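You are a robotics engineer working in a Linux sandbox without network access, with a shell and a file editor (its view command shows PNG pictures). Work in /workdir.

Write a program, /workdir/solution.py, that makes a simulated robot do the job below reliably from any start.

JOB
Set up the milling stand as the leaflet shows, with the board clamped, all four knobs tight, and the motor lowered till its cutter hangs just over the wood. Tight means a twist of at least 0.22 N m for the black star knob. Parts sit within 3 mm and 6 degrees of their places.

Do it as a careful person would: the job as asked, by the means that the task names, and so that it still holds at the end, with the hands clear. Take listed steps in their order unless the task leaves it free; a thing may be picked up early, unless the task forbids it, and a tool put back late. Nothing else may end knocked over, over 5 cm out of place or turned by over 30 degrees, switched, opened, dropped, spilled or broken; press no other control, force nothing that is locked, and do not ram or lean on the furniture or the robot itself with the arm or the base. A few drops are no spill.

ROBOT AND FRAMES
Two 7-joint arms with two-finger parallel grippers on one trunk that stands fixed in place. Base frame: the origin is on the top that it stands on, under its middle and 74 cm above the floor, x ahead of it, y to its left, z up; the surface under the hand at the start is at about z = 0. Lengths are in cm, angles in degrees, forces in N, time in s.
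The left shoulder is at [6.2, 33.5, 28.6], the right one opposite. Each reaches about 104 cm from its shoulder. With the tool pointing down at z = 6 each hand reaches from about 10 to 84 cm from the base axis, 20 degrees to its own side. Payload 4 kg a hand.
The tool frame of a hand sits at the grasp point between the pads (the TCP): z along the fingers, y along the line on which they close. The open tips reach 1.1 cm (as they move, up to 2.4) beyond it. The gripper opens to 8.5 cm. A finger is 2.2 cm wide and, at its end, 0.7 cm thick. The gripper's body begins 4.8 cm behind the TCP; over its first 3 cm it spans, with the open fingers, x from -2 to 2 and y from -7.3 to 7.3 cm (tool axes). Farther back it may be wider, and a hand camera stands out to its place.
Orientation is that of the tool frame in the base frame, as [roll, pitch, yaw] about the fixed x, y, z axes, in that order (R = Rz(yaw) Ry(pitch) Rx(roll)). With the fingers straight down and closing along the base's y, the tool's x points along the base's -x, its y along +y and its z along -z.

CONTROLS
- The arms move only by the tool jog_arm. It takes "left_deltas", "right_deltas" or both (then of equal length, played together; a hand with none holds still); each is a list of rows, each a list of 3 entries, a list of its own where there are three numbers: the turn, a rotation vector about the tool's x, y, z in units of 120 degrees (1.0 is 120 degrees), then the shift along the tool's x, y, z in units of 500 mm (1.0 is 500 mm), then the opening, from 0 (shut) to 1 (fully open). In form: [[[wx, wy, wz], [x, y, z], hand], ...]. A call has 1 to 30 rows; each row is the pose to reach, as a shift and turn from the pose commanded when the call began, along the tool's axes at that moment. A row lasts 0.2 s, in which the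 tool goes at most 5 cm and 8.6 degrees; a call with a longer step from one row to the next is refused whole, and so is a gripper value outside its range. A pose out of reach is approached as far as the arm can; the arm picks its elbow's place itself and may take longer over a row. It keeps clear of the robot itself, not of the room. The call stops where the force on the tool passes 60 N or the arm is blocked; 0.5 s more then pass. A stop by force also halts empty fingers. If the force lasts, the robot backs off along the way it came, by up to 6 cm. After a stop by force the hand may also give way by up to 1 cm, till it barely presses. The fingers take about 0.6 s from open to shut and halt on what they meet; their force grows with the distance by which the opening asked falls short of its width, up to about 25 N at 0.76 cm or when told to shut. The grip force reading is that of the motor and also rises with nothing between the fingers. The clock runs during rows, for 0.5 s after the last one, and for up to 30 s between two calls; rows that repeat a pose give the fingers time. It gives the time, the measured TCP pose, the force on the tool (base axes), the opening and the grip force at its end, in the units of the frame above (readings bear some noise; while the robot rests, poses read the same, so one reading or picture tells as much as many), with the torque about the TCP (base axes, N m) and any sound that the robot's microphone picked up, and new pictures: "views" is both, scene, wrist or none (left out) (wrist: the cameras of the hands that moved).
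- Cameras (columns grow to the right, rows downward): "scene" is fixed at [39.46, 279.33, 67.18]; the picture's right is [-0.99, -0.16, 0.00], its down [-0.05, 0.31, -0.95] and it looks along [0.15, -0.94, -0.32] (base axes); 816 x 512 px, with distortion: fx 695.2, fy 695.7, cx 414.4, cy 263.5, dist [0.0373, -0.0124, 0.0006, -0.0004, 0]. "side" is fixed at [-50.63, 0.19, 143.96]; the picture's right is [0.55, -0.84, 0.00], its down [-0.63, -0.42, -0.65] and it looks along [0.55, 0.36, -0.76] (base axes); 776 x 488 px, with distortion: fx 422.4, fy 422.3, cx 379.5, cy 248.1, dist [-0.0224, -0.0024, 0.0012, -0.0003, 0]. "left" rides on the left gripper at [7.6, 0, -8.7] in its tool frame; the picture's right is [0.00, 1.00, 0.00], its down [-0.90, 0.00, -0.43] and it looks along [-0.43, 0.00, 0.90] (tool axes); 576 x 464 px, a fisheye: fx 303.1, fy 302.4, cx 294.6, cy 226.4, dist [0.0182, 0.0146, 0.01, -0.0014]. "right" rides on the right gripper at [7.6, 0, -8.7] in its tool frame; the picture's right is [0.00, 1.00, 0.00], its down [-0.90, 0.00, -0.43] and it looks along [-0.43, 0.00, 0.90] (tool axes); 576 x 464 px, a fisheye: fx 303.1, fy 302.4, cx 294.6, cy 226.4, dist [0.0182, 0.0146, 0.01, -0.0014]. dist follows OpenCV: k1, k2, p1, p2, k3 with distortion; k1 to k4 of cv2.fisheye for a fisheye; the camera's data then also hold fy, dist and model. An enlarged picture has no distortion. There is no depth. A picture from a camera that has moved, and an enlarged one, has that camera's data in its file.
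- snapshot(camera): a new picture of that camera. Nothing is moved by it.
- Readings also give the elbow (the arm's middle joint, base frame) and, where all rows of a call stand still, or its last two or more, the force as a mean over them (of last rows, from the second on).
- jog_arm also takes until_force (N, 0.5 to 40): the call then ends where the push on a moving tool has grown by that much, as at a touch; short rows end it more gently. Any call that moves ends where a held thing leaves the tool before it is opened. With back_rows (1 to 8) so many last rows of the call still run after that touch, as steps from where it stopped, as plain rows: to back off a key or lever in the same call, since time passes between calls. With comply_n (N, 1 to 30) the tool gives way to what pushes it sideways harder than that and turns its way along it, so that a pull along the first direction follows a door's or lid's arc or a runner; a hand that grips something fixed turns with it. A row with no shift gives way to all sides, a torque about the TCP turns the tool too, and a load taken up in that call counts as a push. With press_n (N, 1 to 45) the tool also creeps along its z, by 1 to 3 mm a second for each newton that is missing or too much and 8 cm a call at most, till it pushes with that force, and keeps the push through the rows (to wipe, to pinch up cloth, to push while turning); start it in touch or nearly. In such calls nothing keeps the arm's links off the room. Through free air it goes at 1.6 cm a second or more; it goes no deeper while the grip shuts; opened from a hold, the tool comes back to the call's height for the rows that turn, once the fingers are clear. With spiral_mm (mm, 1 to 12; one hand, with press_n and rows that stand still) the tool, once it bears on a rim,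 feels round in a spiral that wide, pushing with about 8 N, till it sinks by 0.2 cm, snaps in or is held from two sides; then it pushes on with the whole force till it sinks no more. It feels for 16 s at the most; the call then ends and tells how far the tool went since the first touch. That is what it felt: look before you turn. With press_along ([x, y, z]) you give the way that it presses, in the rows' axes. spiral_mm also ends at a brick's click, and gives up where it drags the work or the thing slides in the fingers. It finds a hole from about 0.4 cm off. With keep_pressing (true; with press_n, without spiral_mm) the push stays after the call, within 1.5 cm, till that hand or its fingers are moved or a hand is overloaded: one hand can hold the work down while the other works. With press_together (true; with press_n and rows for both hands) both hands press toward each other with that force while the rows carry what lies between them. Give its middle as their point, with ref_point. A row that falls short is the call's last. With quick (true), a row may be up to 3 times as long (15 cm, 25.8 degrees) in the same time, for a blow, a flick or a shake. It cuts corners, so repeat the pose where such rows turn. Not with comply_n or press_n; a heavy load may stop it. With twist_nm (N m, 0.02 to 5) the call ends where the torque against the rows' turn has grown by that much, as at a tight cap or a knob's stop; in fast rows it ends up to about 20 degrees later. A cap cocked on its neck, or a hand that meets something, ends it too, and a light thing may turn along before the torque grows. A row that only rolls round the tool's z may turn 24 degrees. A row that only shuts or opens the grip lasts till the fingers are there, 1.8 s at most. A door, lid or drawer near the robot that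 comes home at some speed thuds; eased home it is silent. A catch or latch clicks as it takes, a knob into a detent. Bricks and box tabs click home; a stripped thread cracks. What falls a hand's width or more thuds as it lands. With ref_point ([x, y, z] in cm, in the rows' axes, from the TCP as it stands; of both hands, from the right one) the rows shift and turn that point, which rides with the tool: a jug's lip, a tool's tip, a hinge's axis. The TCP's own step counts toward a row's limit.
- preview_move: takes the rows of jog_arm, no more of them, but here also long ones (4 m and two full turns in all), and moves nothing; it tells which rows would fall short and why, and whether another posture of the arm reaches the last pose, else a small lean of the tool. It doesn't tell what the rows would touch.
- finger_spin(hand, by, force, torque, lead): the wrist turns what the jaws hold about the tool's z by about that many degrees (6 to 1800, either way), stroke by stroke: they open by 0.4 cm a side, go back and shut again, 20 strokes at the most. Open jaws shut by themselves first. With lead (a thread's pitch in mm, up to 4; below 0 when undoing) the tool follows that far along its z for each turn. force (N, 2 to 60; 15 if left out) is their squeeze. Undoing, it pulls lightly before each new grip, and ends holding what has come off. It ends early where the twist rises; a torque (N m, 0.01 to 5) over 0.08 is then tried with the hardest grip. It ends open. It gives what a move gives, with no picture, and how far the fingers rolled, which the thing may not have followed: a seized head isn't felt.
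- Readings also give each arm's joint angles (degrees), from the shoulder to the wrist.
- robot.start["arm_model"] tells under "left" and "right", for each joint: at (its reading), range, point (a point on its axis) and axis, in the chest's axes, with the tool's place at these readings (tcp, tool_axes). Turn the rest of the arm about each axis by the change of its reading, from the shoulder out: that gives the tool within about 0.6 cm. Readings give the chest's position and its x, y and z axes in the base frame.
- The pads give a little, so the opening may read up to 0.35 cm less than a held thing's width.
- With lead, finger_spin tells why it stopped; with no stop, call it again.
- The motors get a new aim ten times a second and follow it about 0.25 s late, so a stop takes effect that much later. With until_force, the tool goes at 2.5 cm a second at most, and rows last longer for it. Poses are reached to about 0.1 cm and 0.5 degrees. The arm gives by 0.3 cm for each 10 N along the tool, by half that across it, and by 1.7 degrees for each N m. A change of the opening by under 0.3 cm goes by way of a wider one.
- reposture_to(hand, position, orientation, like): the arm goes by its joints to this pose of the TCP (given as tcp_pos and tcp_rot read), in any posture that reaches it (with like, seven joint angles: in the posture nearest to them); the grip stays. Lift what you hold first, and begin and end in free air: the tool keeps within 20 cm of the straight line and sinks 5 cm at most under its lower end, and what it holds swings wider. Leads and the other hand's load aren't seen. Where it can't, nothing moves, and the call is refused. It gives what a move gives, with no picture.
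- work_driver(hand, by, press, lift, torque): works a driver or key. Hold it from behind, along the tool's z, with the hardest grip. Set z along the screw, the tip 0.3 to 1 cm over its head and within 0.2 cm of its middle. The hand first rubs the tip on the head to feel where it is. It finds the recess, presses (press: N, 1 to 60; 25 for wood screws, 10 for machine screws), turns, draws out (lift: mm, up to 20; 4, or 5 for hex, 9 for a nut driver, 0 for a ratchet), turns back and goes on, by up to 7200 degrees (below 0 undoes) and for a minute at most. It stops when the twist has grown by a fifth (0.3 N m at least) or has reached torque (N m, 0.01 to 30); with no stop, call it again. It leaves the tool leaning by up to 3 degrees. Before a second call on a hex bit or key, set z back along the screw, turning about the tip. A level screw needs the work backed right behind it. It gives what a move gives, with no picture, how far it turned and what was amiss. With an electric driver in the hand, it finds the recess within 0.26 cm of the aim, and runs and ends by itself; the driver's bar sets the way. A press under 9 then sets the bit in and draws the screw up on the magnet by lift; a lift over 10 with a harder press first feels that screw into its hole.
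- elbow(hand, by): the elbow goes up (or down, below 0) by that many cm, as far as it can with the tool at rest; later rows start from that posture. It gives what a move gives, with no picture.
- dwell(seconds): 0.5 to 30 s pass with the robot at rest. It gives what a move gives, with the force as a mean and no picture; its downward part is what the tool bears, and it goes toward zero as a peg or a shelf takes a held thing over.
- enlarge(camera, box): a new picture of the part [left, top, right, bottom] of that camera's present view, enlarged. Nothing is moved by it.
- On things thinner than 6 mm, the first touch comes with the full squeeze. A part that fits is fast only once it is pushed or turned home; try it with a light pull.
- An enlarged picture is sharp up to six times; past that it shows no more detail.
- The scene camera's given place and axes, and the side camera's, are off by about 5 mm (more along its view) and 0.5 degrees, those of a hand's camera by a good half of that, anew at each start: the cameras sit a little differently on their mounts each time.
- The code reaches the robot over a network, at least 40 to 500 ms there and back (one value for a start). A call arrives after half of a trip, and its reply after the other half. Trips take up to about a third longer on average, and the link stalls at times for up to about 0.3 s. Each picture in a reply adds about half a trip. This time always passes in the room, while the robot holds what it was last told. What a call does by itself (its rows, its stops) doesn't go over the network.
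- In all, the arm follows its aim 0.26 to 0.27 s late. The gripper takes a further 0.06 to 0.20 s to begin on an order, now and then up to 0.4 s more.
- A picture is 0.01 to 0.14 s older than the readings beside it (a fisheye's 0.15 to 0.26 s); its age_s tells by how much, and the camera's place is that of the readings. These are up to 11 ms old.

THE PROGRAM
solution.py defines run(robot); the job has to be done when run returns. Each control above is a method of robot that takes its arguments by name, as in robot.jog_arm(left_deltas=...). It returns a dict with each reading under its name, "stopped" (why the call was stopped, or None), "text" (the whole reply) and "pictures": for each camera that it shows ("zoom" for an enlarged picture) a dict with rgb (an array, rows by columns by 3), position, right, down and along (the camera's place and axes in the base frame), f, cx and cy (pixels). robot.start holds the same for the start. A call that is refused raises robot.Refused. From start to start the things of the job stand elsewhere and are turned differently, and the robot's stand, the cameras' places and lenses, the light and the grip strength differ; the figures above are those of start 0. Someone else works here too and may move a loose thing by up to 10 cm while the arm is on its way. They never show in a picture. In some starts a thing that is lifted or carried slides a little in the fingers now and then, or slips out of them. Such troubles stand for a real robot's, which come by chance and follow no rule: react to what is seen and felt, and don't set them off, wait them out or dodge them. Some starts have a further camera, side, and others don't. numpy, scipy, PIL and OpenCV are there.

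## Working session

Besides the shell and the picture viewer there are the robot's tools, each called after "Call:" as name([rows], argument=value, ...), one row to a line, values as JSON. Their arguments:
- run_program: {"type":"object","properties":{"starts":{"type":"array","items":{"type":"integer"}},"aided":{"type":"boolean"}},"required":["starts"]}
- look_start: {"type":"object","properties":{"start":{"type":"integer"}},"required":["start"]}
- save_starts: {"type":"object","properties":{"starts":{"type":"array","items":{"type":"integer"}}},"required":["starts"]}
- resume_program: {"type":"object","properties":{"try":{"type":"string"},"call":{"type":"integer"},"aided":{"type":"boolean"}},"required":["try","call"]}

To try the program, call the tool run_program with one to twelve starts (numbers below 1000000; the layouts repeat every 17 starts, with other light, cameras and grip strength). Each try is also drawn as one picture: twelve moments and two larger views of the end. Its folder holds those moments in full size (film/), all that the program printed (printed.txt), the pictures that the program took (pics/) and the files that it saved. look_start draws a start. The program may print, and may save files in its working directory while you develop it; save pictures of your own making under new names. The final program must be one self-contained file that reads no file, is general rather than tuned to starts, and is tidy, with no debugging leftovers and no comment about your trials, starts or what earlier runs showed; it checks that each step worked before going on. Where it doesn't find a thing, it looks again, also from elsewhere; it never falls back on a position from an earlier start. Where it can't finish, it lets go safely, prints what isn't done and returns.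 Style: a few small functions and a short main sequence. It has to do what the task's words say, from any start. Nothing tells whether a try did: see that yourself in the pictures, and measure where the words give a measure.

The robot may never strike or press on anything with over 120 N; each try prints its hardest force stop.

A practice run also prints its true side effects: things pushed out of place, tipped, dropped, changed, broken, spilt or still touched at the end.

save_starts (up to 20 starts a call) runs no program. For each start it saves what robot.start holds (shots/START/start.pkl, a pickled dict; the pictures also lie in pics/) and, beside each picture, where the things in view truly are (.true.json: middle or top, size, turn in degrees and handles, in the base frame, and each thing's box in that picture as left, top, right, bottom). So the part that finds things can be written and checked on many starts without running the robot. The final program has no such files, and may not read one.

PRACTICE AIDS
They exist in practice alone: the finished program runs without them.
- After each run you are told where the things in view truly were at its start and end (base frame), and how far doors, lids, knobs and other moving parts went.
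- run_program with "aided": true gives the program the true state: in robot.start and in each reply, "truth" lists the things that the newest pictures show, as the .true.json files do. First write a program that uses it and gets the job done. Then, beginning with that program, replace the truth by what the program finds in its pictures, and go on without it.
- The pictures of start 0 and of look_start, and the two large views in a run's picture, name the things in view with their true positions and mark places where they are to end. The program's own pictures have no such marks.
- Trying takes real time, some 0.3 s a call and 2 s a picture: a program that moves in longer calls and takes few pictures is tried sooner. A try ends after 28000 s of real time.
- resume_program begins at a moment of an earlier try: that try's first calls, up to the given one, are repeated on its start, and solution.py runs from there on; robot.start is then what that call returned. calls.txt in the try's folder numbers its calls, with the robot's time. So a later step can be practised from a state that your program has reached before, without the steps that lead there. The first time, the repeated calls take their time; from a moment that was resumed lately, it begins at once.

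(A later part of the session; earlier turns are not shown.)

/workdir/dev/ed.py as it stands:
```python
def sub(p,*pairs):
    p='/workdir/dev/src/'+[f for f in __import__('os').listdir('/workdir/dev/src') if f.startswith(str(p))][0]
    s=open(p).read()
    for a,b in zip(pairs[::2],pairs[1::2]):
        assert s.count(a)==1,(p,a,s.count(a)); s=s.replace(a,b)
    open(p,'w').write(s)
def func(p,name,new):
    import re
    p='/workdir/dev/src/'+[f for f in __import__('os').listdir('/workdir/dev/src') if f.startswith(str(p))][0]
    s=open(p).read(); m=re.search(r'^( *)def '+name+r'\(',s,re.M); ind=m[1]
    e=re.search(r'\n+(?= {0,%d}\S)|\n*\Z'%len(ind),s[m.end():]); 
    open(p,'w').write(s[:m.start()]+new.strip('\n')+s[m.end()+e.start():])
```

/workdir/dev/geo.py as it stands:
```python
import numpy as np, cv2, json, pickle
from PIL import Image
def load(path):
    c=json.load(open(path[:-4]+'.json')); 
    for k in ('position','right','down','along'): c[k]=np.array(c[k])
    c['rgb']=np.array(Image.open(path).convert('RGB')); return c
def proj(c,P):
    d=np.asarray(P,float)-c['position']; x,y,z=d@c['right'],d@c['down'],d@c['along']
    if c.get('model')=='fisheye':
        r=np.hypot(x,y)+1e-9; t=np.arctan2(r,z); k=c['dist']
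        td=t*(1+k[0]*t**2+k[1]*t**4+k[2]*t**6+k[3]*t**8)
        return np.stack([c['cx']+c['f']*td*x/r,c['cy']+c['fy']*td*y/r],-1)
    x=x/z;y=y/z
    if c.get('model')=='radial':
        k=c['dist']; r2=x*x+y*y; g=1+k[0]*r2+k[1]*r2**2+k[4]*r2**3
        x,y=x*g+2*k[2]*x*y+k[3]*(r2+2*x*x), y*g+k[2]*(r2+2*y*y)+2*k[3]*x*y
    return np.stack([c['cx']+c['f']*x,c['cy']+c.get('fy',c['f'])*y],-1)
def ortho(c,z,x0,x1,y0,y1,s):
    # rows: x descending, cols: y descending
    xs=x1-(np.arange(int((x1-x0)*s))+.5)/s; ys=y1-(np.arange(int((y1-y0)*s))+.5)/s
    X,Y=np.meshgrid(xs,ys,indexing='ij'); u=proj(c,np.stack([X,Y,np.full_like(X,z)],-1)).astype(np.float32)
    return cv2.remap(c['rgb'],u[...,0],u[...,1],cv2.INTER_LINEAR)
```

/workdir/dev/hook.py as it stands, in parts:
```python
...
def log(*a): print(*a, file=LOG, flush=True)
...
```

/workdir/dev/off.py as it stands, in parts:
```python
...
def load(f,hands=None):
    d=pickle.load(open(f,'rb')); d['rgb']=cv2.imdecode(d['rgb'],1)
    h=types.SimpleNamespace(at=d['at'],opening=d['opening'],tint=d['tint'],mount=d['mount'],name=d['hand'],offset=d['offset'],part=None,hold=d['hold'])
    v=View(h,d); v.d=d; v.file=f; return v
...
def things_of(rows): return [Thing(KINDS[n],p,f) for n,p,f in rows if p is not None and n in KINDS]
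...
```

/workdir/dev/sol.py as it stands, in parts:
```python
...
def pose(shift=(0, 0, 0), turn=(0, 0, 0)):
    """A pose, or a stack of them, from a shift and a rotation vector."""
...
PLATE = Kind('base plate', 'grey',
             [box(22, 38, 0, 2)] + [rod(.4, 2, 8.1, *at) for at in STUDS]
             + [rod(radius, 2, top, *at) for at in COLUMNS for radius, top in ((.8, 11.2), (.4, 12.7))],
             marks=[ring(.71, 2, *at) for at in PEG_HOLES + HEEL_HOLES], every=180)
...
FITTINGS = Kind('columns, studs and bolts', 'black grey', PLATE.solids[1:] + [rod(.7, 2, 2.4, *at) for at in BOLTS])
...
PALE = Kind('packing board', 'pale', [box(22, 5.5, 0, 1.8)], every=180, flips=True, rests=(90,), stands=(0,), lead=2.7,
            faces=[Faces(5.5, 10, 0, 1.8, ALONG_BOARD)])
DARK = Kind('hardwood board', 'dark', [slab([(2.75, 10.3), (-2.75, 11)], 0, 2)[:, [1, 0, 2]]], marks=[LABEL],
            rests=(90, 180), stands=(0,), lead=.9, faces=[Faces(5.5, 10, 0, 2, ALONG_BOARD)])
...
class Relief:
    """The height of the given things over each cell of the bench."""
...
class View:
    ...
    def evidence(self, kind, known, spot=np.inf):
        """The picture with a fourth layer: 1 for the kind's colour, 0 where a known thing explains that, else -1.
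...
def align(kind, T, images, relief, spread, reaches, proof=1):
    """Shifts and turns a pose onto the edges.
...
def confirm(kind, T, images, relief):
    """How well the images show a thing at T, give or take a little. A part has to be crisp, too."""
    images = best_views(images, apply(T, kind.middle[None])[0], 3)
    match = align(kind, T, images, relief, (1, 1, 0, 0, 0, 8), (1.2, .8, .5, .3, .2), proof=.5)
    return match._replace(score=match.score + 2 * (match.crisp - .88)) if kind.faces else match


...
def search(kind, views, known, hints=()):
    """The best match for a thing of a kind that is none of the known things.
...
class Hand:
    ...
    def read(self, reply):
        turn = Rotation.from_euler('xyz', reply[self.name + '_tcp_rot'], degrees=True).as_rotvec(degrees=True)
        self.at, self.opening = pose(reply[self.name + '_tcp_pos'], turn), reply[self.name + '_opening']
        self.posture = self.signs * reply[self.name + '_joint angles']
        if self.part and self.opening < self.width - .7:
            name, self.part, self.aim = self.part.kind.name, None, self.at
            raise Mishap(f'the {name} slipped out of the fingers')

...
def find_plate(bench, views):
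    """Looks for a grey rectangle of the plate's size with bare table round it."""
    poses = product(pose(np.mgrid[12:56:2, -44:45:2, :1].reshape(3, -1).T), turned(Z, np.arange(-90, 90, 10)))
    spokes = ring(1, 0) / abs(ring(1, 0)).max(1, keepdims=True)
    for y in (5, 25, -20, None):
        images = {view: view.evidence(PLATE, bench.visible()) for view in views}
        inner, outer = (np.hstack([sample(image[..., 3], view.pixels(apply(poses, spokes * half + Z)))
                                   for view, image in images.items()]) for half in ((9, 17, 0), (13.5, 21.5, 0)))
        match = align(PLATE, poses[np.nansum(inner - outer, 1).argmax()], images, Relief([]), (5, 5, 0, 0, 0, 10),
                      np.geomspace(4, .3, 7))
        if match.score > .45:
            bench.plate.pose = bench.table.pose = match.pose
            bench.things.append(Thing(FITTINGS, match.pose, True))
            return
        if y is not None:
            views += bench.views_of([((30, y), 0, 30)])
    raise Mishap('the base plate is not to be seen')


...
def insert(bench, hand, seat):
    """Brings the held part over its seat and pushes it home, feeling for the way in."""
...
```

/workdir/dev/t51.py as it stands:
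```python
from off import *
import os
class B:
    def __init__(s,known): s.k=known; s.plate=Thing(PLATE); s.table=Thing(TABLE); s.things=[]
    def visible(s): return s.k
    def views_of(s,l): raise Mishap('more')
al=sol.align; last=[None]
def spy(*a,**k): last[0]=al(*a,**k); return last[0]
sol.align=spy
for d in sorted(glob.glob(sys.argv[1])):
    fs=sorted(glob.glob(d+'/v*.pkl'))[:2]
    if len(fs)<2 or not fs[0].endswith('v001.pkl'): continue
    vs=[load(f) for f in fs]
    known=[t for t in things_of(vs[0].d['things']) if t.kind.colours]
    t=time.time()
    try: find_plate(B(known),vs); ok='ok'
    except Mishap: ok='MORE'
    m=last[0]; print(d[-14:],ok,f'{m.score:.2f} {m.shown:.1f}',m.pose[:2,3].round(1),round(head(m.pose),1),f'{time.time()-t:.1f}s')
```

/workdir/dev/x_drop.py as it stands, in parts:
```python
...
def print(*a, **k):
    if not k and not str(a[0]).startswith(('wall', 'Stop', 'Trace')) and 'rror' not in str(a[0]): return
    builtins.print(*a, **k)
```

View /workdir/pics/a.jpg

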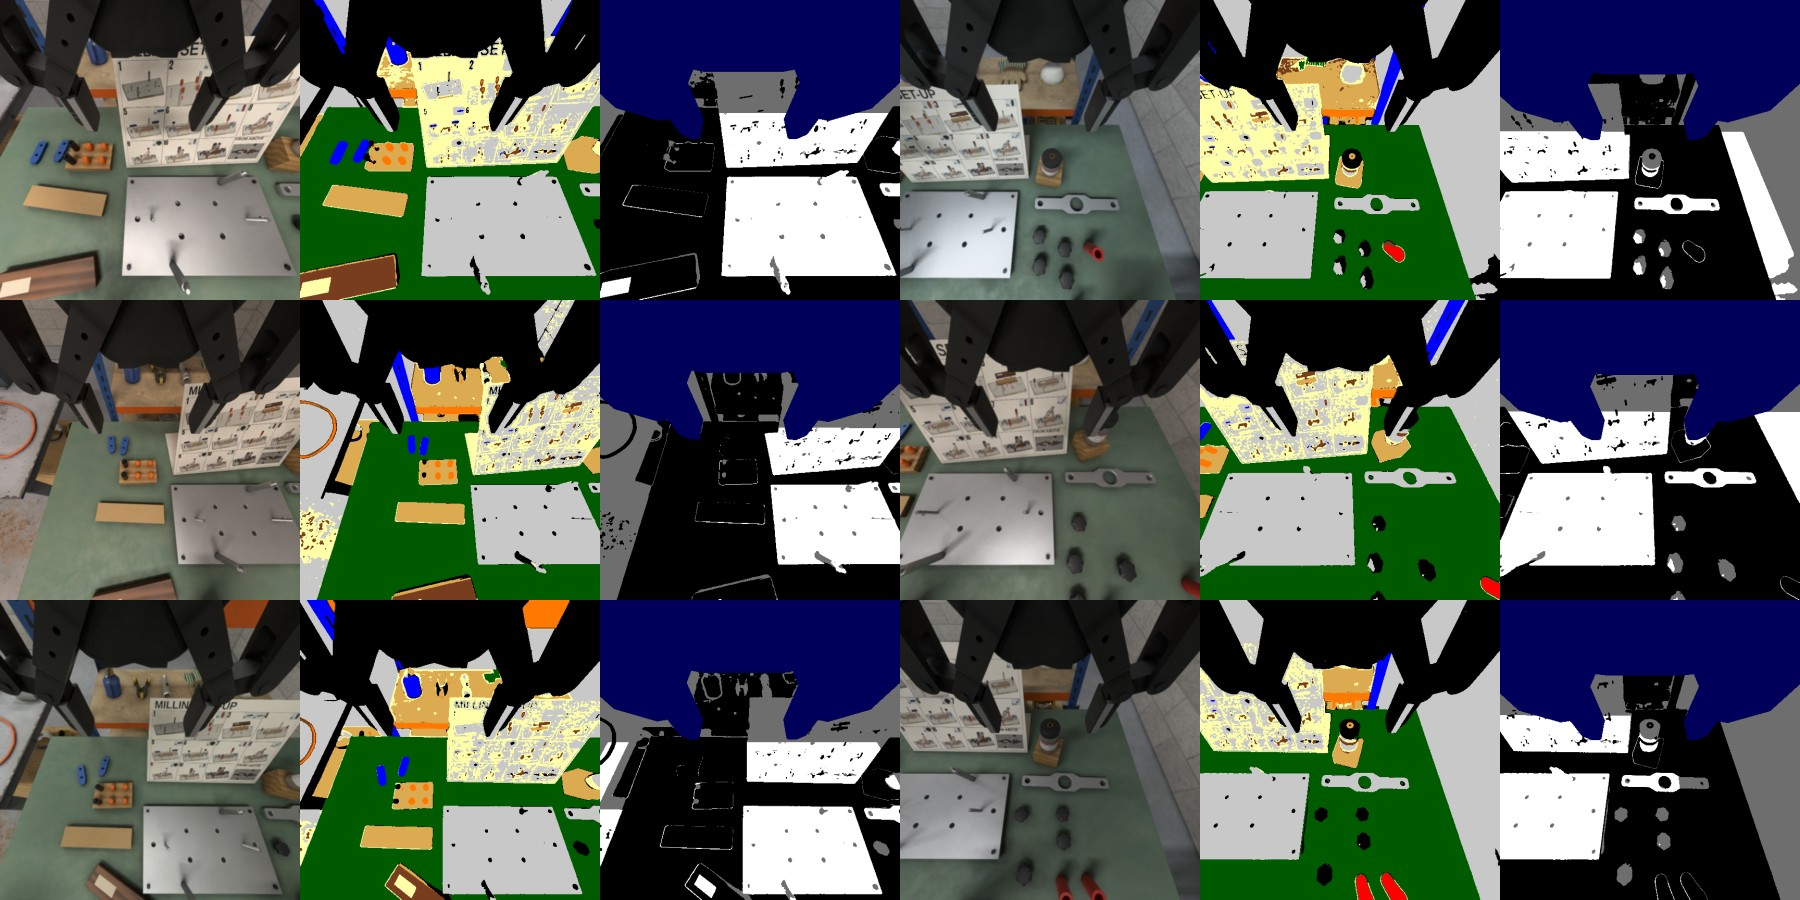

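```bash
cd /workdir/dev; export OMP_NUM_THREADS=1 OPENBLAS_NUM_THREADS=1; cat > /tmp/e.py <<'E'
import sys; sys.path.insert(0,'/workdir/dev')
from ed import *
sub(5,'''        match = align(PLATE, poses[np.nansum(inner - outer, 1).argmax()], images, Relief([]), (5, 5, 0, 0, 0, 10),
                      np.geomspace(4, .3, 7))
''','''        T = poses[np.nansum(inner - outer, 1).argmax()]
        match = max((align(PLATE, T, {view: image}, Relief([]), (5, 5, 0, 0, 0, 10), np.geomspace(4, .3, 7))
                     for view, image in images.items()), key=lambda match: match.score * match.shown)
''')
E
python3 /tmp/e.py; sed -i 's/def spy(\*a,\*\*k): last\[0\]=al(\*a,\*\*k); return last\[0\]/def spy(*a,**k): last.append(al(*a,**k)); return last[-1]/; s/    m=last\[0\]; /    m=max(last[-2:],key=lambda m:m.score*m.shown); /' t51.py; python3 t51.py '../runs/01[3-7]_*' | sort -k3 -n | head -12; grep "# calibrate" ../runs/01[67]*/log.txt | cut -c9-150; cat ../runs/017_start2005/printed.txt | head -20
```

```text
ns/014_start27 ok 0.70 0.8 [ 30.1 -10. ] -0.1 0.7s
ns/014_start15 ok 0.75 0.9 [31.1  0.2] -0.0 0.5s
ns/016_start15 ok 0.75 0.9 [31.1  0.2] -0.0 0.7s
/015_start1013 ok 0.81 0.9 [30.5 -9.7] 0.1 0.7s
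/017_start2000 ok 0.83 2.4 [30.3  0.1] 0.2 0.7s
/016_start1003 ok 0.85 2.0 [30.9 20.4] 0.2 0.6s
/015_start1003 ok 0.86 2.0 [30.9 20.4] 0.2 0.8s
/015_start1005 ok 0.88 2.1 [30.3  9.8] -0.1 0.7s
/017_start2008 ok 0.89 2.0 [30.8 10.2] -0.2 0.7s
/015_start1011 ok 0.94 1.8 [30.5 20.2] -0.8 0.6s
/017_start2005 ok 0.95 1.5 [30.7 20.2] -0.2 0.6s
ns/013_start12 ok 0.95 1.6 [30.2  0.5] -0.0 0.6s
016_start0/log.txt:# calibrate right [30.49, 20.0, -0.0] hd -0.2 lean 0.0 mount [ 0.08 -0.11  0.65] [0.15 0.13 0.08] (23.6s)
016_start0/log.txt:# calibrate left [30.55, 20.05, -0.0] hd 0.3 lean 0.0 mount [-0.41  0.13 -0.3 ] [-0.08  0.11  0.15] (27.1s)
016_start1003/log.txt:# calibrate right [30.47, 20.03, 0.0] hd -0.1 lean 0.0 mount [-0.08 -0.05  0.14] [ 0.12 -0.24 -0.09] (29.6s)
016_start1003/log.txt:# calibrate left [30.37, 19.97, 0.0] hd 0.0 lean 0.0 mount [ 0.03  0.06 -0.69] [-0.03 -0.3  -0.17] (24.9s)
016_start1006/log.txt:# calibrate right [30.47, -19.98, -0.0] hd -0.1 lean 0.0 mount [-0.08 -0.28 -0.17] [0.14 0.06 0.05] (21.7s)
016_start1006/log.txt:# calibrate left [30.55, -20.13, -0.0] hd -0.0 lean 0.0 mount [-0.5   0.21  0.51] [-0.09 -0.13 -0.09] (24.6s)
016_start1008/log.txt:# calibrate right [30.48, 20.1, 0.0] hd 0.1 lean 0.0 mount [0.01 0.14 0.13] [ 0.04 -0.02  0.06] (28.8s)
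016_start1008/log.txt:# calibrate left [30.44, 20.04, 0.0] hd -0.0 lean 0.0 mount [ 0.01 -0.11  0.14] [0.29 0.05 0.01] (25.5s)
016_start1012/log.txt:# calibrate right [30.52, 19.99, 0.0] hd -0.0 lean 0.0 mount [ 0.02 -0.1   0.45] [ 0.05 -0.12 -0.06] (26.7s)
016_start1012/log.txt:# calibrate left [30.55, 20.04, 0.0] hd 0.0 lean 0.0 mount [-0.17  0.03  0.16] [0.2  0.02 0.07] (25.0s)
016_start13/log.txt:# calibrate right [30.52, 19.94, 0.0] hd 0.3 lean 0.0 mount [ 0.21 -0.1  -0.08] [ 0.29 -0.35 -0.2 ] (26.8s)
016_start13/log.txt:# calibrate left [30.46, 20.03, 0.0] hd 0.2 lean 0.0 mount [ 0.19  0.02 -0.14] [ 0.09  0.14 -0.06] (25.4s)
016_start14/log.txt:# calibrate right [30.48, -20.09, -0.0] hd 0.1 lean 0.0 mount [ 0.14 -0.03  0.  ] [ 0.28 -0.05  0.08] (18.9s)
016_start14/log.txt:# calibrate left [30.51, -20.01, -0.0] hd 0.2 lean 0.0 mount [-0.07  0.21 -0.22] [-0.06 -0.13 -0.03] (32.3s)
016_start15/log.txt:# calibrate right [30.54, 0.1, 0.0] hd 0.3 lean 0.0 mount [-0.03 -0.34  0.13] [ 0.07 -0.12 -0.17] (24.4s)
016_start15/log.txt:# calibrate left [30.61, 0.07, 0.0] hd -0.1 lean 0.0 mount [ 0.1  -0.2  -0.65] [ 0.2  -0.13 -0.05] (23.3s)
016_start16/log.txt:# calibrate right [30.48, 20.06, -0.0] hd 0.0 lean 0.0 mount [-0.17  0.11  0.07] [ 0.29 -0.04  0.12] (24.8s)
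016_start16/log.txt:# calibrate left [30.4, 20.1, -0.0] hd -0.1 lean 0.0 mount [ 0.13  0.02 -0.52] [ 0.05  0.04 -0.  ] (30.0s)
016_start21/log.txt:# calibrate right [30.48, -9.97, 0.0] hd 0.1 lean 0.0 mount [-0.57 -0.01  0.36] [0.07 0.27 0.17] (21.6s)
016_start21/log.txt:# calibrate left [30.56, -9.96, 0.0] hd 0.1 lean 0.0 mount [-0.21  0.03 -0.19] [-0.12 -0.28 -0.07] (25.5s)
016_start28/log.txt:# calibrate right [30.43, 0.04, 0.0] hd 0.2 lean 0.0 mount [ 0.05 -0.21 -0.19] [ 0.06 -0.11 -0.08] (27.6s)
016_start28/log.txt:# calibrate left [30.49, -0.01, 0.0] hd 0.1 lean 0.0 mount [ 0.17 -0.05  0.13] [ 0.04 -0.28 -0.18] (29.6s)
016_start7/log.txt:# calibrate right [30.54, -19.98, 0.0] hd -0.3 lean 0.0 mount [0.   0.03 0.47] [0.02 0.03 0.04] (21.5s)
016_start7/log.txt:# calibrate left [30.48, -19.9, 0.0] hd -0.1 lean 0.0 mount [ 0.01 -0.02  0.11] [-0.26 -0.    0.  ] (30.8s)
017_start2000/log.txt:# calibrate right [30.5, 0.01, 0.0] hd 0.0 lean 0.0 mount [ 0.11  0.02 -0.28] [0.29 0.18 0.04] (24.4s)
017_start2000/log.txt:# calibrate left [30.46, 0.01, 0.0] hd 0.0 lean 0.0 mount [-0.17 -0.08  0.62] [0.21 0.03 0.05] (23.2s)
017_start2001/log.txt:# calibrate right [30.47, -0.01, 0.0] hd 0.1 lean 0.0 mount [-0.1   0.21 -0.06] [-0.05  0.17  0.13] (22.8s)
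017_start2001/log.txt:# calibrate left [30.56, -0.01, 0.0] hd 0.1 lean 0.0 mount [-0.18  0.36  0.08] [-0.19 -0.03  0.04] (26.5s)
017_start2002/log.txt:# calibrate right [30.46, 19.92, 0.0] hd 0.2 lean 0.0 mount [0.02 0.14 0.31] [0.34 0.11 0.18] (20.4s)
017_start2002/log.txt:# calibrate left [30.53, 19.96, 0.0] hd 0.2 lean 0.0 mount [ 0.2   0.25 -0.16] [ 0.09 -0.31 -0.31] (23.0s)
017_start2003/log.txt:# calibrate right [30.46, -20.01, 0.0] hd -0.2 lean 0.0 mount [-0.2  -0.07  0.13] [ 0.24 -0.18 -0.11] (18.8s)
017_start2003/log.txt:# calibrate left [30.56, -19.98, 0.0] hd -0.0 lean 0.0 mount [-0.   -0.14 -0.62] [-0.   -0.3  -0.15] (26.9s)
017_start2004/log.txt:# calibrate right [30.46, -0.05, 0.0] hd -0.0 lean 0.0 mount [ 0.19 -0.02  0.28] [ 0.1   0.08 -0.02] (17.6s)
017_start2004/log.txt:# calibrate left [30.5, -0.01, 0.0] hd 0.2 lean 0.0 mount [ 0.18 -0.17 -0.03] [-0.22  0.17 -0.01] (24.1s)
017_start2005/log.txt:# calibrate right [30.49, 19.99, 0.0] hd -0.1 lean 0.0 mount [-0.1  -0.1   0.11] [0.19 0.08 0.07] (20.2s)
017_start2005/log.txt:# calibrate left [30.49, 20.12, 0.0] hd -0.4 lean 0.0 mount [-0.26  0.18 -0.09] [ 0.12 -0.06 -0.03] (24.6s)
017_start2006/log.txt:# calibrate right [30.46, 19.96, 0.0] hd 0.1 lean 0.0 mount [ 0.07 -0.09  0.4 ] [0.1  0.29 0.14] (23.7s)
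017_start2006/log.txt:# calibrate left [30.56, 19.98, 0.0] hd -0.1 lean 0.0 mount [-0.03 -0.11 -0.37] [-0.06 -0.13 -0.12] (22.6s)
017_start2007/log.txt:# calibrate right [30.52, 19.96, 0.0] hd 0.0 lean 0.0 mount [-0.12 -0.3  -0.1 ] [-0.07  0.05 -0.07] (22.2s)
017_start2007/log.txt:# calibrate left [30.52, 20.07, 0.0] hd 0.1 lean 0.0 mount [ 0.07 -0.1   0.26] [-0.2   0.17 -0.  ] (22.0s)
017_start2009/log.txt:# calibrate right [30.47, -19.97, 0.0] hd -0.0 lean 0.0 mount [ 0.1  -0.01  0.06] [ 0.18  0.01 -0.08] (24.8s)
017_start2009/log.txt:# calibrate left [30.48, -20.05, 0.0] hd -0.2 lean 0.0 mount [ 0.01 -0.12 -0.01] [ 0.16 -0.12 -0.05] (22.7s)
017_start2010/log.txt:# calibrate right [30.52, -9.95, 0.0] hd 0.2 lean 0.0 mount [-0.07 -0.12  0.6 ] [-0.22 -0.06  0.01] (22.8s)
017_start2010/log.txt:# calibrate left [30.4, -9.97, 0.0] hd -0.2 lean 0.0 mount [ 0.15 -0.27  0.32] [0.14 0.12 0.08] (23.8s)
017_start2011/log.txt:# calibrate right [30.47, 20.0, 0.0] hd 0.2 lean 0.0 mount [-0.01 -0.2   0.02] [0.1  0.13 0.06] (21.7s)
017_start2011/log.txt:# calibrate left [30.46, 20.1, 0.0] hd -0.2 lean 0.0 mount [-0.05  0.03  0.78] [ 0.11 -0.15 -0.04] (20.3s)
strap clamp: the fingers missed the strap clamp
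strap clamp: something is not where it was
star knob: the star knob does not sit right
wall 2113 cpu 122
```

```bash
cd /workdir/dev; awk '/==== packing board/,/==== heel post/' ../runs/017_start2005/log.txt | cut -c1-250
```

```text
==== packing board -> [30.54, 20.15, 2.0] hd -90.2 lean 0.0
# plan packing board left cost 6.2 tilt 15 at [34.1 53.   2.6] grip [-2.   0.   2.6] w 5.5 to seat (2.6s)
96 262s l rep  [34.14, 53.1, 10.64] [-179.8, 15.2, 86.3] F [0.5, -0.7, 0.8] M [0.02, -0.02, -0.03] w 8.51 [-44, 29, 0, 112, -13, 50, -32]
97 view left f 237.7
# check packing board 1.24 2.65 [34.24, 55.01, 0.0] hd -93.5 lean 0.0 moved [-0.    0.03] err [-0.06, 0.21, 0.0] true yaw -93.0 tilt 0 (0.1s)
# check rack 0.99 2.85 [43.83, 51.81, 0.0] hd 89.8 lean 0.0 moved [-0.05 -0.1 ]  (0.1s)
# check heel post 0.89 1.55 [41.58, 56.34, 2.4] hd -52.5 lean 0.0 moved [-0.03 -0.12] err [-0.02, -0.06, -0.0] true yaw -90.0 tilt 0 (0.1s)
98 264s l jog  [34.15, 53.04, 10.65] [-179.8, 15.1, 86.7] F [-0.9, -0.5, -0.2] M [-0.02, 0.03, 0.0] w 6.4 [-44, 29, 0, 112, -13, 50, -32]
99 266s l jog {'until_force': 8} [34.15, 53.03, 6.66] [-179.8, 15.2, 86.7] F [-0.5, 0.3, -0.3] M [0.0, 0.0, -0.06] w 6.4 [-44, 34, 0, 114, -14, 44, -30]
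100 268s l jog {'until_force': 6} [34.23, 53.06, 2.67] [-179.8, 15.2, 86.7] F [0.3, 0.2, 0.0] M [-0.02, -0.01, -0.02] w 6.4 [-45, 39, 0, 115, -15, 37, -28]
101 270s l jog  [34.28, 53.1, 2.7] [180.0, 15.0, 86.7] F [0.6, 0.3, 1.3] M [-0.21, 0.06, -0.09] w 5.52 [-45, 39, 0, 115, -15, 37, -28]
102 272s l jog {'until_force': 22} [34.16, 52.97, 5.19] [180.0, 15.1, 86.7] F [0.5, 0.1, -1.6] M [-0.05, -0.01, 0.01] w 5.52 [-44, 36, 0, 114, -15, 41, -29]
103 273s l jog  [34.22, 52.98, 5.8] [180.0, 15.1, 86.7] F [0.3, 0.2, -2.3] M [-0.04, 0.01, 0.01] w 5.52 [-44, 35, 0, 114, -15, 42, -29]
104 278s l jog  [30.8, 38.57, 10.24] [-179.8, 11.6, -2.1] F [0.4, -0.4, -1.1] M [0.03, 0.08, 0.02] w 5.52 [-24, 23, -18, 127, 13, 42, -2]
105 282s l jog  [30.48, 22.04, 12.23] [-179.8, 15.1, -90.2] F [0.2, 0.1, -1.8] M [0.05, 0.03, -0.02] w 5.52 [6, 24, -40, 126, 34, 51, 18]
106 283s l jog  [30.31, 22.01, 9.33] [-179.9, 15.0, -90.6] F [-0.8, -0.3, -1.7] M [0.05, -0.01, -0.05] w 5.52 [9, 28, -37, 128, 39, 46, 12]
107 view left f 237.7
# in_hand packing board seen-hold [0. 0. 0.] rot(tool) [-0. -0. -0.] | hold err [-0.01, -0.24, -0.04] true yaw 90.0 tilt 0 hd -90.6
108 287s l jog {'until_force': 8} [30.41, 22.1, 4.71] [-179.9, 15.1, -90.5] F [1.4, 0.1, 1.7] M [0.17, -0.11, 0.06] w 5.52 [14, 35, -30, 131, 48, 39, 3] stopped in row 2 (left hand): the force on the tool changed by as much as was asked; the commande
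109 288s l jog  [30.4, 22.1, 4.7] [-179.9, 15.1, -90.4] F [-0.6, 1.4, -0.6] M [0.0, 0.01, -0.01] w 6.42 [14, 35, -30, 131, 48, 39, 3]
110 290s l jog  [30.49, 21.96, 12.83] [-179.8, 15.0, -90.4] F [0.2, 0.9, 0.4] M [-0.02, -0.01, 0.0] w 6.42 [6, 23, -40, 126, 33, 51, 19]
111 292s l jog  [30.49, 21.91, 12.84] [-179.9, 15.1, -90.4] F [0.5, -0.5, -0.4] M [0.01, 0.04, -0.02] w 8.5 [6, 23, -40, 126, 33, 52, 19]
112 view left f 237.7
# check packing board 1.24 2.675 [30.48, 20.31, 2.0] hd -90.5 lean 0.0 moved [-0.01  0.19] err [0.08, 0.01, 0.0] true yaw 90.0 tilt 0 (0.0s)
==== hardwood board -> [30.54, 20.15, 3.8] hd -90.2 lean 0.0
# plan hardwood board left cost 3.9 tilt 0 at [18.3 57.6  2.7] grip [0.  0.  2.7] w 5.5 to seat (1.3s)
113 297s l rep  [18.28, 57.59, 11.72] [179.8, -0.1, 50.5] F [-0.3, 0.0, 0.2] M [0.02, -0.02, 0.01] w 8.5 [-63, 14, 0, 133, 0, 32, 14]
114 298s l jog  [18.32, 57.57, 10.77] [179.8, 0.0, 50.4] F [0.6, -0.3, 0.4] M [0.02, 0.01, 0.01] w 8.5 [-63, 16, 1, 133, 0, 30, 14]
115 view left f 237.7
# check hardwood board 1.28 3.25 [18.19, 57.46, 0.0] hd -129.7 lean 0.0 moved [-0.09 -0.12] err [-0.11, 0.06, 0.0] true yaw -129.0 tilt 0 (0.1s)
116 300s l jog  [18.24, 57.42, 10.81] [179.8, -0.1, 50.4] F [0.7, -0.9, -0.3] M [-0.01, -0.01, 0.0] w 6.43 [-63, 16, 1, 134, 0, 29, 14]
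117 303s l jog {'until_force': 8} [18.3, 57.49, 6.81] [179.8, 0.0, 50.4] F [-0.8, 0.0, -0.2] M [0.02, 0.06, 0.02] w 6.43 [-63, 23, 0, 136, -1, 20, 14]
118 305s l jog {'until_force': 6} [18.28, 57.48, 2.79] [179.8, 0.0, 50.4] F [1.0, 0.4, -0.2] M [0.03, 0.01, 0.01] w 6.43 [-63, 31, 0, 138, -1, 10, 15]
119 307s l jog  [18.29, 57.48, 2.82] [179.8, -0.1, 50.4] F [-0.1, 0.0, 0.3] M [0.07, -0.05, 0.0] w 5.51 [-63, 30, 0, 138, -1, 10, 15]
120 308s l jog {'until_force': 22} [18.21, 57.53, 4.31] [179.8, -0.1, 50.4] F [-0.1, 0.6, -1.6] M [0.01, 0.01, 0.01] w 5.51 [-63, 27, 0, 138, -1, 14, 15]
121 309s l jog  [18.2, 57.5, 4.32] [179.9, -0.1, 50.4] F [0.2, 0.2, -1.0] M [-0.01, 0.01, 0.0] w 5.51 [-63, 27, 0, 138, -1, 14, 15]
122 312s l jog  [32.21, 41.34, 12.33] [180.0, -0.3, 69.9] F [-0.5, 0.8, -2.3] M [0.0, 0.01, -0.01] w 5.51 [-5, 13, 14, 133, -6, 33, -45]
123 315s l jog  [30.38, 20.16, 12.23] [-180.0, 0.1, 89.5] F [-0.8, 0.7, -1.5] M [0.02, -0.02, 0.01] w 5.51 [37, 13, 12, 132, -5, 33, -110]
124 316s l jog  [30.47, 20.1, 9.25] [-180.0, 0.1, 89.5] F [-0.4, -0.6, -1.3] M [0.0, 0.01, 0.0] w 5.51 [36, 19, 10, 135, -7, 26, -108]
125 view left f 237.7
# in_hand hardwood board seen-hold [-0.  0.  0.] rot(tool) [0. 0. 0.] | hold err [-0.03, 0.03, 0.06] true yaw -90.0 tilt 0 hd -90.5
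126 319s l jog {'until_force': 8} [30.39, 20.19, 6.66] [-180.0, 0.1, 89.5] F [-0.2, -0.5, -2.1] M [0.0, -0.02, 0.01] w 5.51 [34, 23, 8, 136, -10, 20, -106] stopped in row 2 (left hand): the force on the tool changed by as much as was asked; the comma
127 321s l jog  [30.4, 20.18, 6.67] [-180.0, 0.1, 89.5] F [-0.3, 0.3, 0.0] M [-0.02, 0.02, 0.04] w 6.45 [34, 23, 8, 136, -10, 20, -106]
128 322s l jog  [30.51, 20.13, 14.86] [179.9, 0.2, 89.5] F [-0.6, -0.1, -0.6] M [0.0, -0.03, -0.01] w 6.45 [39, 10, 13, 130, -3, 39, -112]
129 324s l jog  [30.47, 20.23, 14.82] [-180.0, 0.1, 89.5] F [0.1, 0.1, 0.6] M [0.0, 0.02, 0.0] w 8.54 [39, 10, 13, 130, -3, 39, -112]
130 view left f 237.7
# check hardwood board 1.15 3.25 [30.37, 20.14, 3.8] hd -90.7 lean 0.0 moved [-0.12  0.02] err [-0.03, 0.04, 0.0] true yaw -90.0 tilt 0 (0.0s)
==== heel post -> [30.49, 4.35, 2.0] hd -0.2 lean 0.0
```

```bash
cd /workdir/dev; export OMP_NUM_THREADS=1 OPENBLAS_NUM_THREADS=1; cat > t52.py <<'E'
import re,glob,sys,numpy as np
for d in sorted(glob.glob(sys.argv[1])):
    L=open(d+'/log.txt').read()
    out=[]
    cal={m[0]:m[1:] for m in re.findall(r'# calibrate (\w+) \[([-\d.]+), ([-\d.]+)',L)}
    for name in('packing board','hardwood board'):
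        m=re.search(r'==== '+name+r'(.*?)====',L,re.S)
        if not m: continue
        s=m[1]; c=re.findall(r'# check '+name+r' \S+ \S+ \[([-\d.]+), ([-\d.]+), [-\d.]+\] hd \S+ lean \S+ moved \[\s*(\S+)\s+(\S+?)\s*\] err \[([-\d.]+), ([-\d.]+)',s)
        p=re.findall(r'# plan '+name+r' (\w+) cost \S+ tilt (\d+) at .*? grip \[\s*(\S+)',s)
        if not c: continue
        x,y,mx,my,ex,ey=map(float,c[-1]); y0=round(y/10)*10
        cy=float(cal[p[-1][0]][1])-y0
        out.append(f'{name[:4]} n{len(p)} {p[-1][0][0]} tilt {p[-1][1]:>2} gx {p[-1][2]:>4} cal {cy:+.2f} moved {my:+.2f} err {ey:+.2f} TRUE {x-ex-30.5:+.1f} {y-ey-y0:+.1f}')
    print(d[-9:],' | '.join(out))
E
python3 t52.py '../runs/01[5-7]_*'
```

```text
start1003 pack n3 l tilt  0 gx -2.5 cal -0.03 moved -0.15 err +0.02 TRUE -0.1 -0.2 | hard n1 l tilt 15 gx -0.6 cal -30.03 moved +0.05 err +0.03 TRUE -11.8 -2.2
start1004 pack n2 l tilt  8 gx   0. cal +0.04 moved -0.12 err +0.02 TRUE +0.0 -0.1 | hard n1 l tilt 15 gx -0.6 cal +0.04 moved +0.03 err +0.07 TRUE +0.0 +0.0
start1005 
start1006 pack n2 r tilt 11 gx   0. cal +0.00 moved +0.02 err -0.09 TRUE +0.0 +0.1 | hard n2 r tilt  0 gx   0. cal +0.00 moved -0.05 err -0.05 TRUE -0.1 +0.0
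start1007 pack n10 l tilt  0 gx  2.5 cal +0.05 moved +0.08 err -0.07 TRUE -0.1 +0.2 | hard n2 r tilt  0 gx -2.5 cal +0.09 moved +0.04 err +0.03 TRUE +0.0 +0.1
start1008 pack n1 l tilt  0 gx   0. cal +0.05 moved +0.12 err +0.07 TRUE +0.0 +0.1 | hard n2 r tilt  8 gx  2.5 cal +0.12 moved +0.08 err +0.10 TRUE +0.1 +0.1
start1009 pack n2 r tilt  9 gx   0. cal -0.03 moved +0.18 err +0.05 TRUE +0.1 +0.1 | hard n2 l tilt  0 gx   0. cal -0.02 moved -0.14 err -0.06 TRUE +0.0 -0.1
start1010 pack n2 r tilt  0 gx   0. cal +0.04 moved -0.10 err -0.06 TRUE +0.0 +0.0 | hard n1 l tilt  0 gx   0. cal -30.05 moved -0.02 err -0.01 TRUE -12.6 -4.1
start1011 pack n1 l tilt  0 gx   0. cal +0.00 moved +0.05 err +0.05 TRUE +0.0 +0.0 | hard n1 l tilt 15 gx -0.6 cal +0.00 moved -0.07 err -0.06 TRUE -0.1 +0.0
start1012 pack n5 l tilt 11 gx  2.5 cal +0.05 moved +0.15 err +0.19 TRUE +0.1 +0.0 | hard n2 l tilt 10 gx -2.5 cal +0.05 moved +0.07 err +0.02 TRUE -0.1 +0.1
start1013 pack n1 r tilt  0 gx   0. cal +0.13 moved -0.15 err +0.08 TRUE +0.0 -0.1 | hard n3 l tilt  0 gx  2.5 cal +0.06 moved -0.01 err +0.05 TRUE -0.1 +0.0
start1014 pack n2 r tilt  1 gx   0. cal -0.01 moved +0.04 err +0.03 TRUE +0.0 +0.0 | hard n3 r tilt 15 gx  0.6 cal -40.01 moved +0.05 err +0.01 TRUE -1.8 -4.7
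16_start0 pack n2 r tilt  0 gx   0. cal +0.00 moved +0.10 err -0.00 TRUE +0.1 +0.1 | hard n1 l tilt 15 gx -0.6 cal +0.05 moved +0.12 err +0.08 TRUE +0.0 +0.1
start1003 pack n1 l tilt  0 gx   0. cal -0.03 moved -0.04 err +0.03 TRUE -0.1 -0.1 | hard n1 l tilt 15 gx -0.6 cal -0.03 moved +0.15 err +0.02 TRUE -0.1 +0.1
start1006 pack n1 l tilt  0 gx   0. cal -0.13 moved -0.01 err -0.03 TRUE +0.0 -0.1 | hard n1 l tilt  0 gx   0. cal -0.13 moved -0.04 err -0.07 TRUE +0.1 -0.1
start1008 pack n1 l tilt  0 gx   0. cal +0.04 moved +0.12 err +0.07 TRUE +0.0 +0.1 | hard n1 l tilt 15 gx -0.6 cal +0.04 moved -0.13 err +0.01 TRUE +0.0 -0.1
start1012 pack n2 r tilt  0 gx   0. cal -0.01 moved +0.02 err -0.09 TRUE +0.0 +0.1 | hard n1 l tilt 15 gx -0.6 cal +0.04 moved +0.07 err +0.01 TRUE +0.2 +0.1
6_start13 pack n1 l tilt  0 gx   0. cal +0.03 moved +0.08 err +0.11 TRUE -0.1 +0.0 | hard n1 l tilt 15 gx -0.6 cal +0.03 moved -0.01 err +0.12 TRUE +0.0 -0.1
6_start14 pack n1 l tilt  0 gx   0. cal -0.01 moved +0.00 err -0.01 TRUE -0.1 +0.0 | hard n1 l tilt  0 gx   0. cal -0.01 moved -0.06 err -0.07 TRUE +0.0 +0.0
6_start15 pack n1 l tilt  0 gx   0. cal +0.07 moved -0.01 err +0.16 TRUE +0.1 -0.1 | hard n2 r tilt 15 gx  0.6 cal +0.10 moved +0.07 err -0.03 TRUE +0.1 +0.2
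6_start16 pack n1 l tilt 15 gx  0.5 cal +0.10 moved +0.10 err +0.10 TRUE -0.1 +0.1 | hard n1 l tilt  0 gx   0. cal +0.10 moved +0.04 err +0.04 TRUE -0.1 +0.1
6_start21 pack n1 r tilt  0 gx   0. cal +0.03 moved +0.04 err -0.02 TRUE -0.1 +0.1 | hard n1 r tilt  0 gx   0. cal +0.03 moved -0.10 err -0.07 TRUE +0.1 +0.0
6_start28 pack n7 r tilt  0 gx   0. cal +0.04 moved +0.18 err +0.03 TRUE +0.0 +0.2 | hard n1 r tilt  0 gx  7.5 cal +0.04 moved -0.03 err +0.01 TRUE +0.1 +0.0
16_start7 pack n4 l tilt  0 gx   0. cal +0.10 moved +0.02 err +0.11 TRUE -0.1 +0.0 | hard n1 l tilt  0 gx   0. cal +0.10 moved -0.06 err +0.04 TRUE +0.0 +0.0
start2000 pack n1 l tilt  0 gx   0. cal +0.01 moved +0.11 err +0.12 TRUE -0.1 +0.0 | hard n1 r tilt  0 gx  7.5 cal +0.01 moved +0.01 err +0.02 TRUE +0.0 +0.0
start2001 pack n1 l tilt  0 gx   0. cal -0.01 moved +0.01 err +0.10 TRUE +0.1 -0.1 | hard n1 l tilt 30 gx  8.6 cal -0.01 moved +0.06 err -0.15 TRUE +0.1 +0.2
start2002 pack n1 l tilt  0 gx   0. cal -0.04 moved +0.02 err +0.08 TRUE +0.0 -0.1 | hard n2 r tilt  0 gx   0. cal -0.08 moved +0.03 err -0.05 TRUE +0.0 +0.0
start2003 pack n1 l tilt  0 gx   0. cal +0.02 moved +0.17 err +0.09 TRUE +0.0 +0.1 | hard n2 r tilt  0 gx   0. cal -0.01 moved +0.11 err +0.01 TRUE -0.1 +0.1
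start2004 pack n2 r tilt  0 gx   0. cal -0.05 moved +0.03 err -0.12 TRUE +0.0 +0.1 | hard n1 r tilt 15 gx  0.6 cal -0.05 moved -0.04 err -0.09 TRUE +0.1 +0.0
start2005 pack n1 l tilt 15 gx  -2. cal +0.12 moved +0.19 err +0.01 TRUE -0.1 +0.3 | hard n1 l tilt  0 gx   0. cal +0.12 moved +0.02 err +0.04 TRUE -0.1 +0.1
start2006 pack n1 l tilt  0 gx   0. cal -0.02 moved +0.09 err +0.07 TRUE -0.1 +0.0 | hard n1 l tilt 15 gx -0.6 cal -0.02 moved -0.11 err -0.03 TRUE +0.1 -0.1
start2007 pack n1 l tilt  0 gx   0. cal +0.07 moved +0.15 err +0.02 TRUE +0.0 +0.2 | hard n2 l tilt  0 gx -2.5 cal +0.07 moved +0.11 err +0.08 TRUE +0.0 +0.1
start2008 
start2009 pack n3 l tilt  0 gx   0. cal -0.05 moved -0.15 err -0.10 TRUE -0.1 -0.1 | hard n1 l tilt  0 gx   0. cal -0.05 moved -0.07 err -0.11 TRUE +0.0 +0.0
start2010 pack n1 r tilt  0 gx   0. cal +0.05 moved +0.05 err +0.11 TRUE +0.0 +0.0 | hard n1 r tilt  0 gx   0. cal +0.05 moved +0.08 err +0.04 TRUE +0.0 +0.1
start2011 pack n1 l tilt  0 gx   0. cal +0.10 moved +0.18 err +0.18 TRUE -0.1 +0.1 | hard n2 l tilt  0 gx -2.5 cal +0.10 moved +0.05 err -0.05 TRUE -0.2 +0.2
```

```bash
cd /workdir/dev; export OMP_NUM_THREADS=1 OPENBLAS_NUM_THREADS=1; cat > t53.py <<'E'
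from off import *
import re
rows=[]
for d in sorted(glob.glob(sys.argv[1])):
    L=open(d+'/log.txt').read()
    for kind in (PALE,DARK):
        m=re.search(r'==== '+kind.name+r'(.*?)====',L,re.S)
        if not m: continue
        n=re.findall(r'^(\d+) view',m[1],re.M)[-1]
        v=load(f'{d}/v{int(n):03d}.pkl'); ths=things_of(v.d['things']); ths=[t for t in ths if t.kind.colours]
        b=[t for t in ths if t.kind is kind]; p=[t for t in ths if t.kind is PLATE][0]
        if not b or norm((b[0].pose-p.pose)[:2,3])>1: continue
        b=b[0]; tr=[t for t in v.d['truth'] if t['name'].endswith(kind.name)][0]; y0=round(p.pose[1,3]/10)*10
        true=np.array(tr['centre'][:2])-(30.5,y0)
        known=[t for t in ths if t is not b]
        mb=confirm(kind,b.pose,{v:v.evidence(kind,known,b.pose[:3,3])},Relief(known))
        P=v.hand.offset@p.pose
        known=[t for t in ths if t is not p and t.kind is not FITTINGS]
        mp=align(PLATE,P,{v:v.evidence(PLATE,known)},Relief(known),(1,1,0,0,0,2),(.6,.4,.3,.2))
        e0=(mb.pose-P)[:2,3]-true; e1=(mb.pose-mp.pose)[:2,3]-true
        rows.append(np.r_[e0,e1]); print(d[-9:],kind.name[:4],e0.round(2),e1.round(2),f'{mp.score:.2f}')
rows=np.array(rows); print(rows.std(0).round(3),abs(rows).max(0).round(2))
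E
python3 t53.py '../runs/01[5-7]_*' | tail -30
```

```text
6_start16 hard [ 0.05 -0.06] [ 0.04 -0.  ] 0.95
6_start21 pack [-0.04 -0.06] [0.01 0.03] 0.84
6_start21 hard [ 0.01 -0.1 ] [ 0.01 -0.04] 0.94
6_start28 pack [ 0.03 -0.02] [0.03 0.02] 0.85
6_start28 hard [-0.01 -0.03] [ 0.   -0.01] 0.71
16_start7 pack [-0.04  0.02] [-0.04 -0.02] 0.93
16_start7 hard [-0.01 -0.06] [ 0.   -0.01] 0.94
start2000 pack [0.08 0.11] [0.03 0.1 ] 0.81
start2000 hard [0.05 0.01] [ 0.04 -0.05] 0.68
start2001 pack [-0.02  0.11] [0.   0.14] 0.81
start2001 hard [-0.04 -0.14] [-0.03 -0.12] 0.97
start2002 pack [-0.01  0.12] [0.02 0.12] 0.85
start2002 hard [0.05 0.03] [0.05 0.01] 0.88
start2003 pack [0.04 0.07] [0.02 0.07] 0.79
start2003 hard [0.02 0.01] [0.01 0.01] 0.95
start2004 pack [ 0.01 -0.07] [ 0.01 -0.06] 0.86
start2004 hard [ 0.02 -0.04] [ 0.03 -0.02] 0.93
start2005 pack [ 0.09 -0.11] [ 0.04 -0.1 ] 0.75
start2005 hard [-0.02 -0.08] [ 0.01 -0.02] 0.98
start2006 pack [0.06 0.09] [0.05 0.07] 0.86
start2006 hard [ 0.01 -0.01] [0.   0.02] 0.85
start2007 pack [ 0.06 -0.05] [0.04 0.03] 0.88
start2007 hard [-0.04  0.01] [ 0.01 -0.  ] 0.96
start2009 pack [ 0.03 -0.05] [0.02 0.02] 0.82
start2009 hard [ 0.01 -0.07] [-0.04 -0.03] 0.98
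start2010 pack [0.02 0.05] [0.02 0.01] 0.94
start2010 hard [-0.03 -0.02] [-0.05 -0.05] 0.98
start2011 pack [0.08 0.08] [ 0.03 -0.  ] 0.80
start2011 hard [ 0.08 -0.15] [ 0.06 -0.03] 0.91
[0.048 0.069 0.032 0.053] [0.14 0.15 0.08 0.14]
```

```bash
cd /workdir/dev; export OMP_NUM_THREADS=1 OPENBLAS_NUM_THREADS=1; cat > t54.py <<'E'
import pickle,glob,sys,numpy as np
for d in sorted(glob.glob(sys.argv[1])):
    fs=sorted(glob.glob(d+'/v*.pkl'),key=lambda f:int(f.split('/v')[-1][:-4]))
    if len(fs)<40: continue
    last=pickle.load(open(fs[-1],'rb')); P=[p for n,p,f in last['things'] if n=='base plate'][0]; y0=round(P[1,3]/10)*10
    got={}
    for f in fs[-25:]:
        for t in pickle.load(open(f,'rb'))['truth'] or []:
            c=np.array(t['centre'])-(30.5,y0,0)
            if abs(c[0])<11 and abs(c[1])<19 and any(k in t['name'] for k in('strap','board','bridge','motor','sleeve')) and c[2]>2: got[t['name'][-6:],np.sign(c[1]) if abs(c[1])>3 else 0]=(c.round(1).tolist(),t['yaw'],t['tilt'])
    print(d[-9:],*[f'{k[0]}{v[0][:2]}{v[1]:.0f}' for k,v in sorted(got.items()) if k[0] in(' clamp','bridge')],*[f'sl{v[0][:2]}' for k,v in sorted(got.items()) if k[0]=='sleeve'])
E
python3 t54.py '../runs/01[6-7]_*'
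```

```text
16_start0  clamp[-0.1, -13.1]-90  clamp[-0.1, 13.1]90 bridge[0.0, 0.0]-40 sl[9.2, -7.7] sl[-9.2, 7.7]
start1003  clamp[-0.1, -13.2]-90  clamp[0.0, 13.2]91 bridge[0.0, 0.0]-40 sl[9.2, -7.7] sl[-9.2, 7.7]
start1006  clamp[-0.1, -13.2]-90  clamp[0.0, 13.1]90 bridge[0.0, 0.0]-40 sl[9.2, -7.7] sl[-9.2, 7.7]
start1008  clamp[0.0, -13.2]-90  clamp[0.0, 13.2]90 bridge[0.0, 0.0]-40 sl[9.2, -7.7] sl[-9.2, 7.8]
start1012  clamp[0.1, -13.1]-90  clamp[0.0, 13.3]90 bridge[0.0, 0.0]-40 sl[9.2, -7.7] sl[-9.2, 7.8]
6_start13  clamp[0.0, -13.3]-89  clamp[-0.1, 13.2]90 bridge[0.0, 0.0]-40 sl[9.2, -7.7] sl[-9.2, 7.7]
6_start14  clamp[0.0, -13.3]-90  clamp[-0.1, 13.1]90 bridge[0.0, 0.0]-40 sl[9.2, -7.7] sl[-9.2, 7.7]
6_start15  clamp[0.1, -13.1]-90  clamp[0.1, 13.2]90 bridge[0.0, 0.0]140 sl[9.2, -7.7] sl[-9.2, 7.8]
6_start16  clamp[-0.1, -13.1]-90  clamp[0.0, 13.3]91 bridge[0.0, 0.1]-40 sl[9.2, -7.7] sl[-9.2, 7.8]
6_start21  clamp[0.0, -13.1]-90  clamp[0.0, 13.3]91 bridge[0.0, 0.0]-40 sl[9.2, -7.7] sl[-9.2, 7.7]
6_start28  clamp[0.0, -13.3]-90  clamp[0.1, 13.2]90 bridge[0.0, 0.0]140 sl[9.2, -7.7] sl[-9.2, 7.7]
16_start7  clamp[0.1, -13.2]-90  clamp[0.0, 13.2]90
start2000  clamp[0.0, -13.2]-90  clamp[0.0, 13.2]90 bridge[0.0, 0.0]140 sl[9.2, -7.7] sl[-9.2, 7.8]
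start2001  clamp[0.1, -13.2]-90  clamp[0.0, 13.2]90 bridge[0.0, 0.0]140 sl[9.2, -7.7] sl[-9.2, 7.7]
start2002  clamp[0.1, -13.1]-90  clamp[-0.1, 13.2]90 bridge[0.0, 0.0]-40 sl[9.1, -7.7] sl[-9.2, 7.7]
start2003  clamp[-0.1, -13.2]-90  clamp[0.1, 13.2]90 bridge[0.0, 0.0]-40 sl[9.2, -7.7] sl[-9.2, 7.7]
start2004  clamp[-0.1, -13.2]-90  clamp[-0.1, 13.2]90 bridge[0.0, 0.0]140 sl[9.2, -7.7] sl[-9.2, 7.8]
start2005  clamp[-0.1, -13.2]-90  clamp[-0.1, 13.2]89 bridge[0.0, 0.0]-40 sl[9.2, -7.7] sl[-9.2, 7.7]
start2006  clamp[0.0, -13.3]-90  clamp[0.1, 13.2]90 bridge[0.0, 0.0]-40 sl[9.2, -7.7] sl[-9.2, 7.7]
start2007  clamp[0.0, -13.1]-91  clamp[0.0, 13.1]90 bridge[0.0, 0.0]-40 sl[9.2, -7.7] sl[-9.2, 7.8]
start2009  clamp[0.0, -13.2]-91  clamp[0.0, 13.1]90 bridge[0.0, 0.0]-40 sl[9.2, -7.7] sl[-9.2, 7.7]
start2010  clamp[0.0, -13.2]-93  clamp[0.0, 13.2]90 bridge[0.0, 0.0]-40 sl[9.2, -7.7] sl[-9.2, 7.7]
start2011  clamp[-0.1, -13.1]-90  clamp[0.0, 13.2]90 bridge[0.0, 0.0]-40 sl[9.2, -7.7] sl[-9.2, 7.7]
```

```bash
cd /workdir/dev; python3 steps.py ../runs/017_start2000 | cut -c1-200 | tail -75
```

```text
##### ../runs/017_start2000
 [98s]
stop peg: L0 <0 0 0/0 0 0 e 0 0 0 t1> [64s]
stop peg: L0 <0 0 0/0 0 0 e 0 1 0 t0> [29s]
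stop peg: L0 <0 0 0/0 0 0 e 0 -1 1 t1> [28s]
stop peg: L0 <0 0 0/0 0 0 e 0 1 0 t1> SP[2 1 -14] [34s]
pack boar: L0 <0 0 0/0 0 0 e 0 0 0 t0> [35s]
hard boar: R0 <0 0 0/0 0 0 e 0 0 1 t0> [37s]
heel post: L0 <0 0 0/0 0 0 e 0 0 0 t0> [41s]
heel post: L0 <0 0 -15/0 0 0 e 1 0 1 t0> [33s]
stra clam: L0 <0 0 0/0 0 0 e 0 0 -1 t0> [33s]
stra clam: L0 <0 0 -5/0 0 0 e 0 -2 -2 t1> [32s]
star knob: L0 <0 0 0/0 0 0 e  tNone> spin spin spin [221s]
star knob: R0 !of the fingers! S.77/90 S.73/90 L15>stage !the star knob! R15>stage !of the fingers! S.48/58 S.71/90 R15>stage !of the fingers! S.63/128 S.71/90 L15>stage !the star knob! L15>stage !whe
dept slee: R15 <0 0 -17/0 0 0 e 0 1 0 t1> [44s]
dept slee: R30 <0 0 0/0 0 0 e 0 0 0 t0> [33s]
moto brid: R0 <0 0 0/0 0 0 e -1 1 0 t0> SP[0 0 -8] [42s]
star knob: L0 <0 0 0/0 0 0 e 0 1 0 t0> spin spin spin [220s]
star knob: R30>stage <0 0 0/0 0 0 e 0 0 -1 t0> R0 <0 0 0/0 0 0 e 0 0 0 t1> spin spin spin [246s]
mill moto: R0 <0 0 0/0 0 0 e 0 -1 1 t0> [39s]
```

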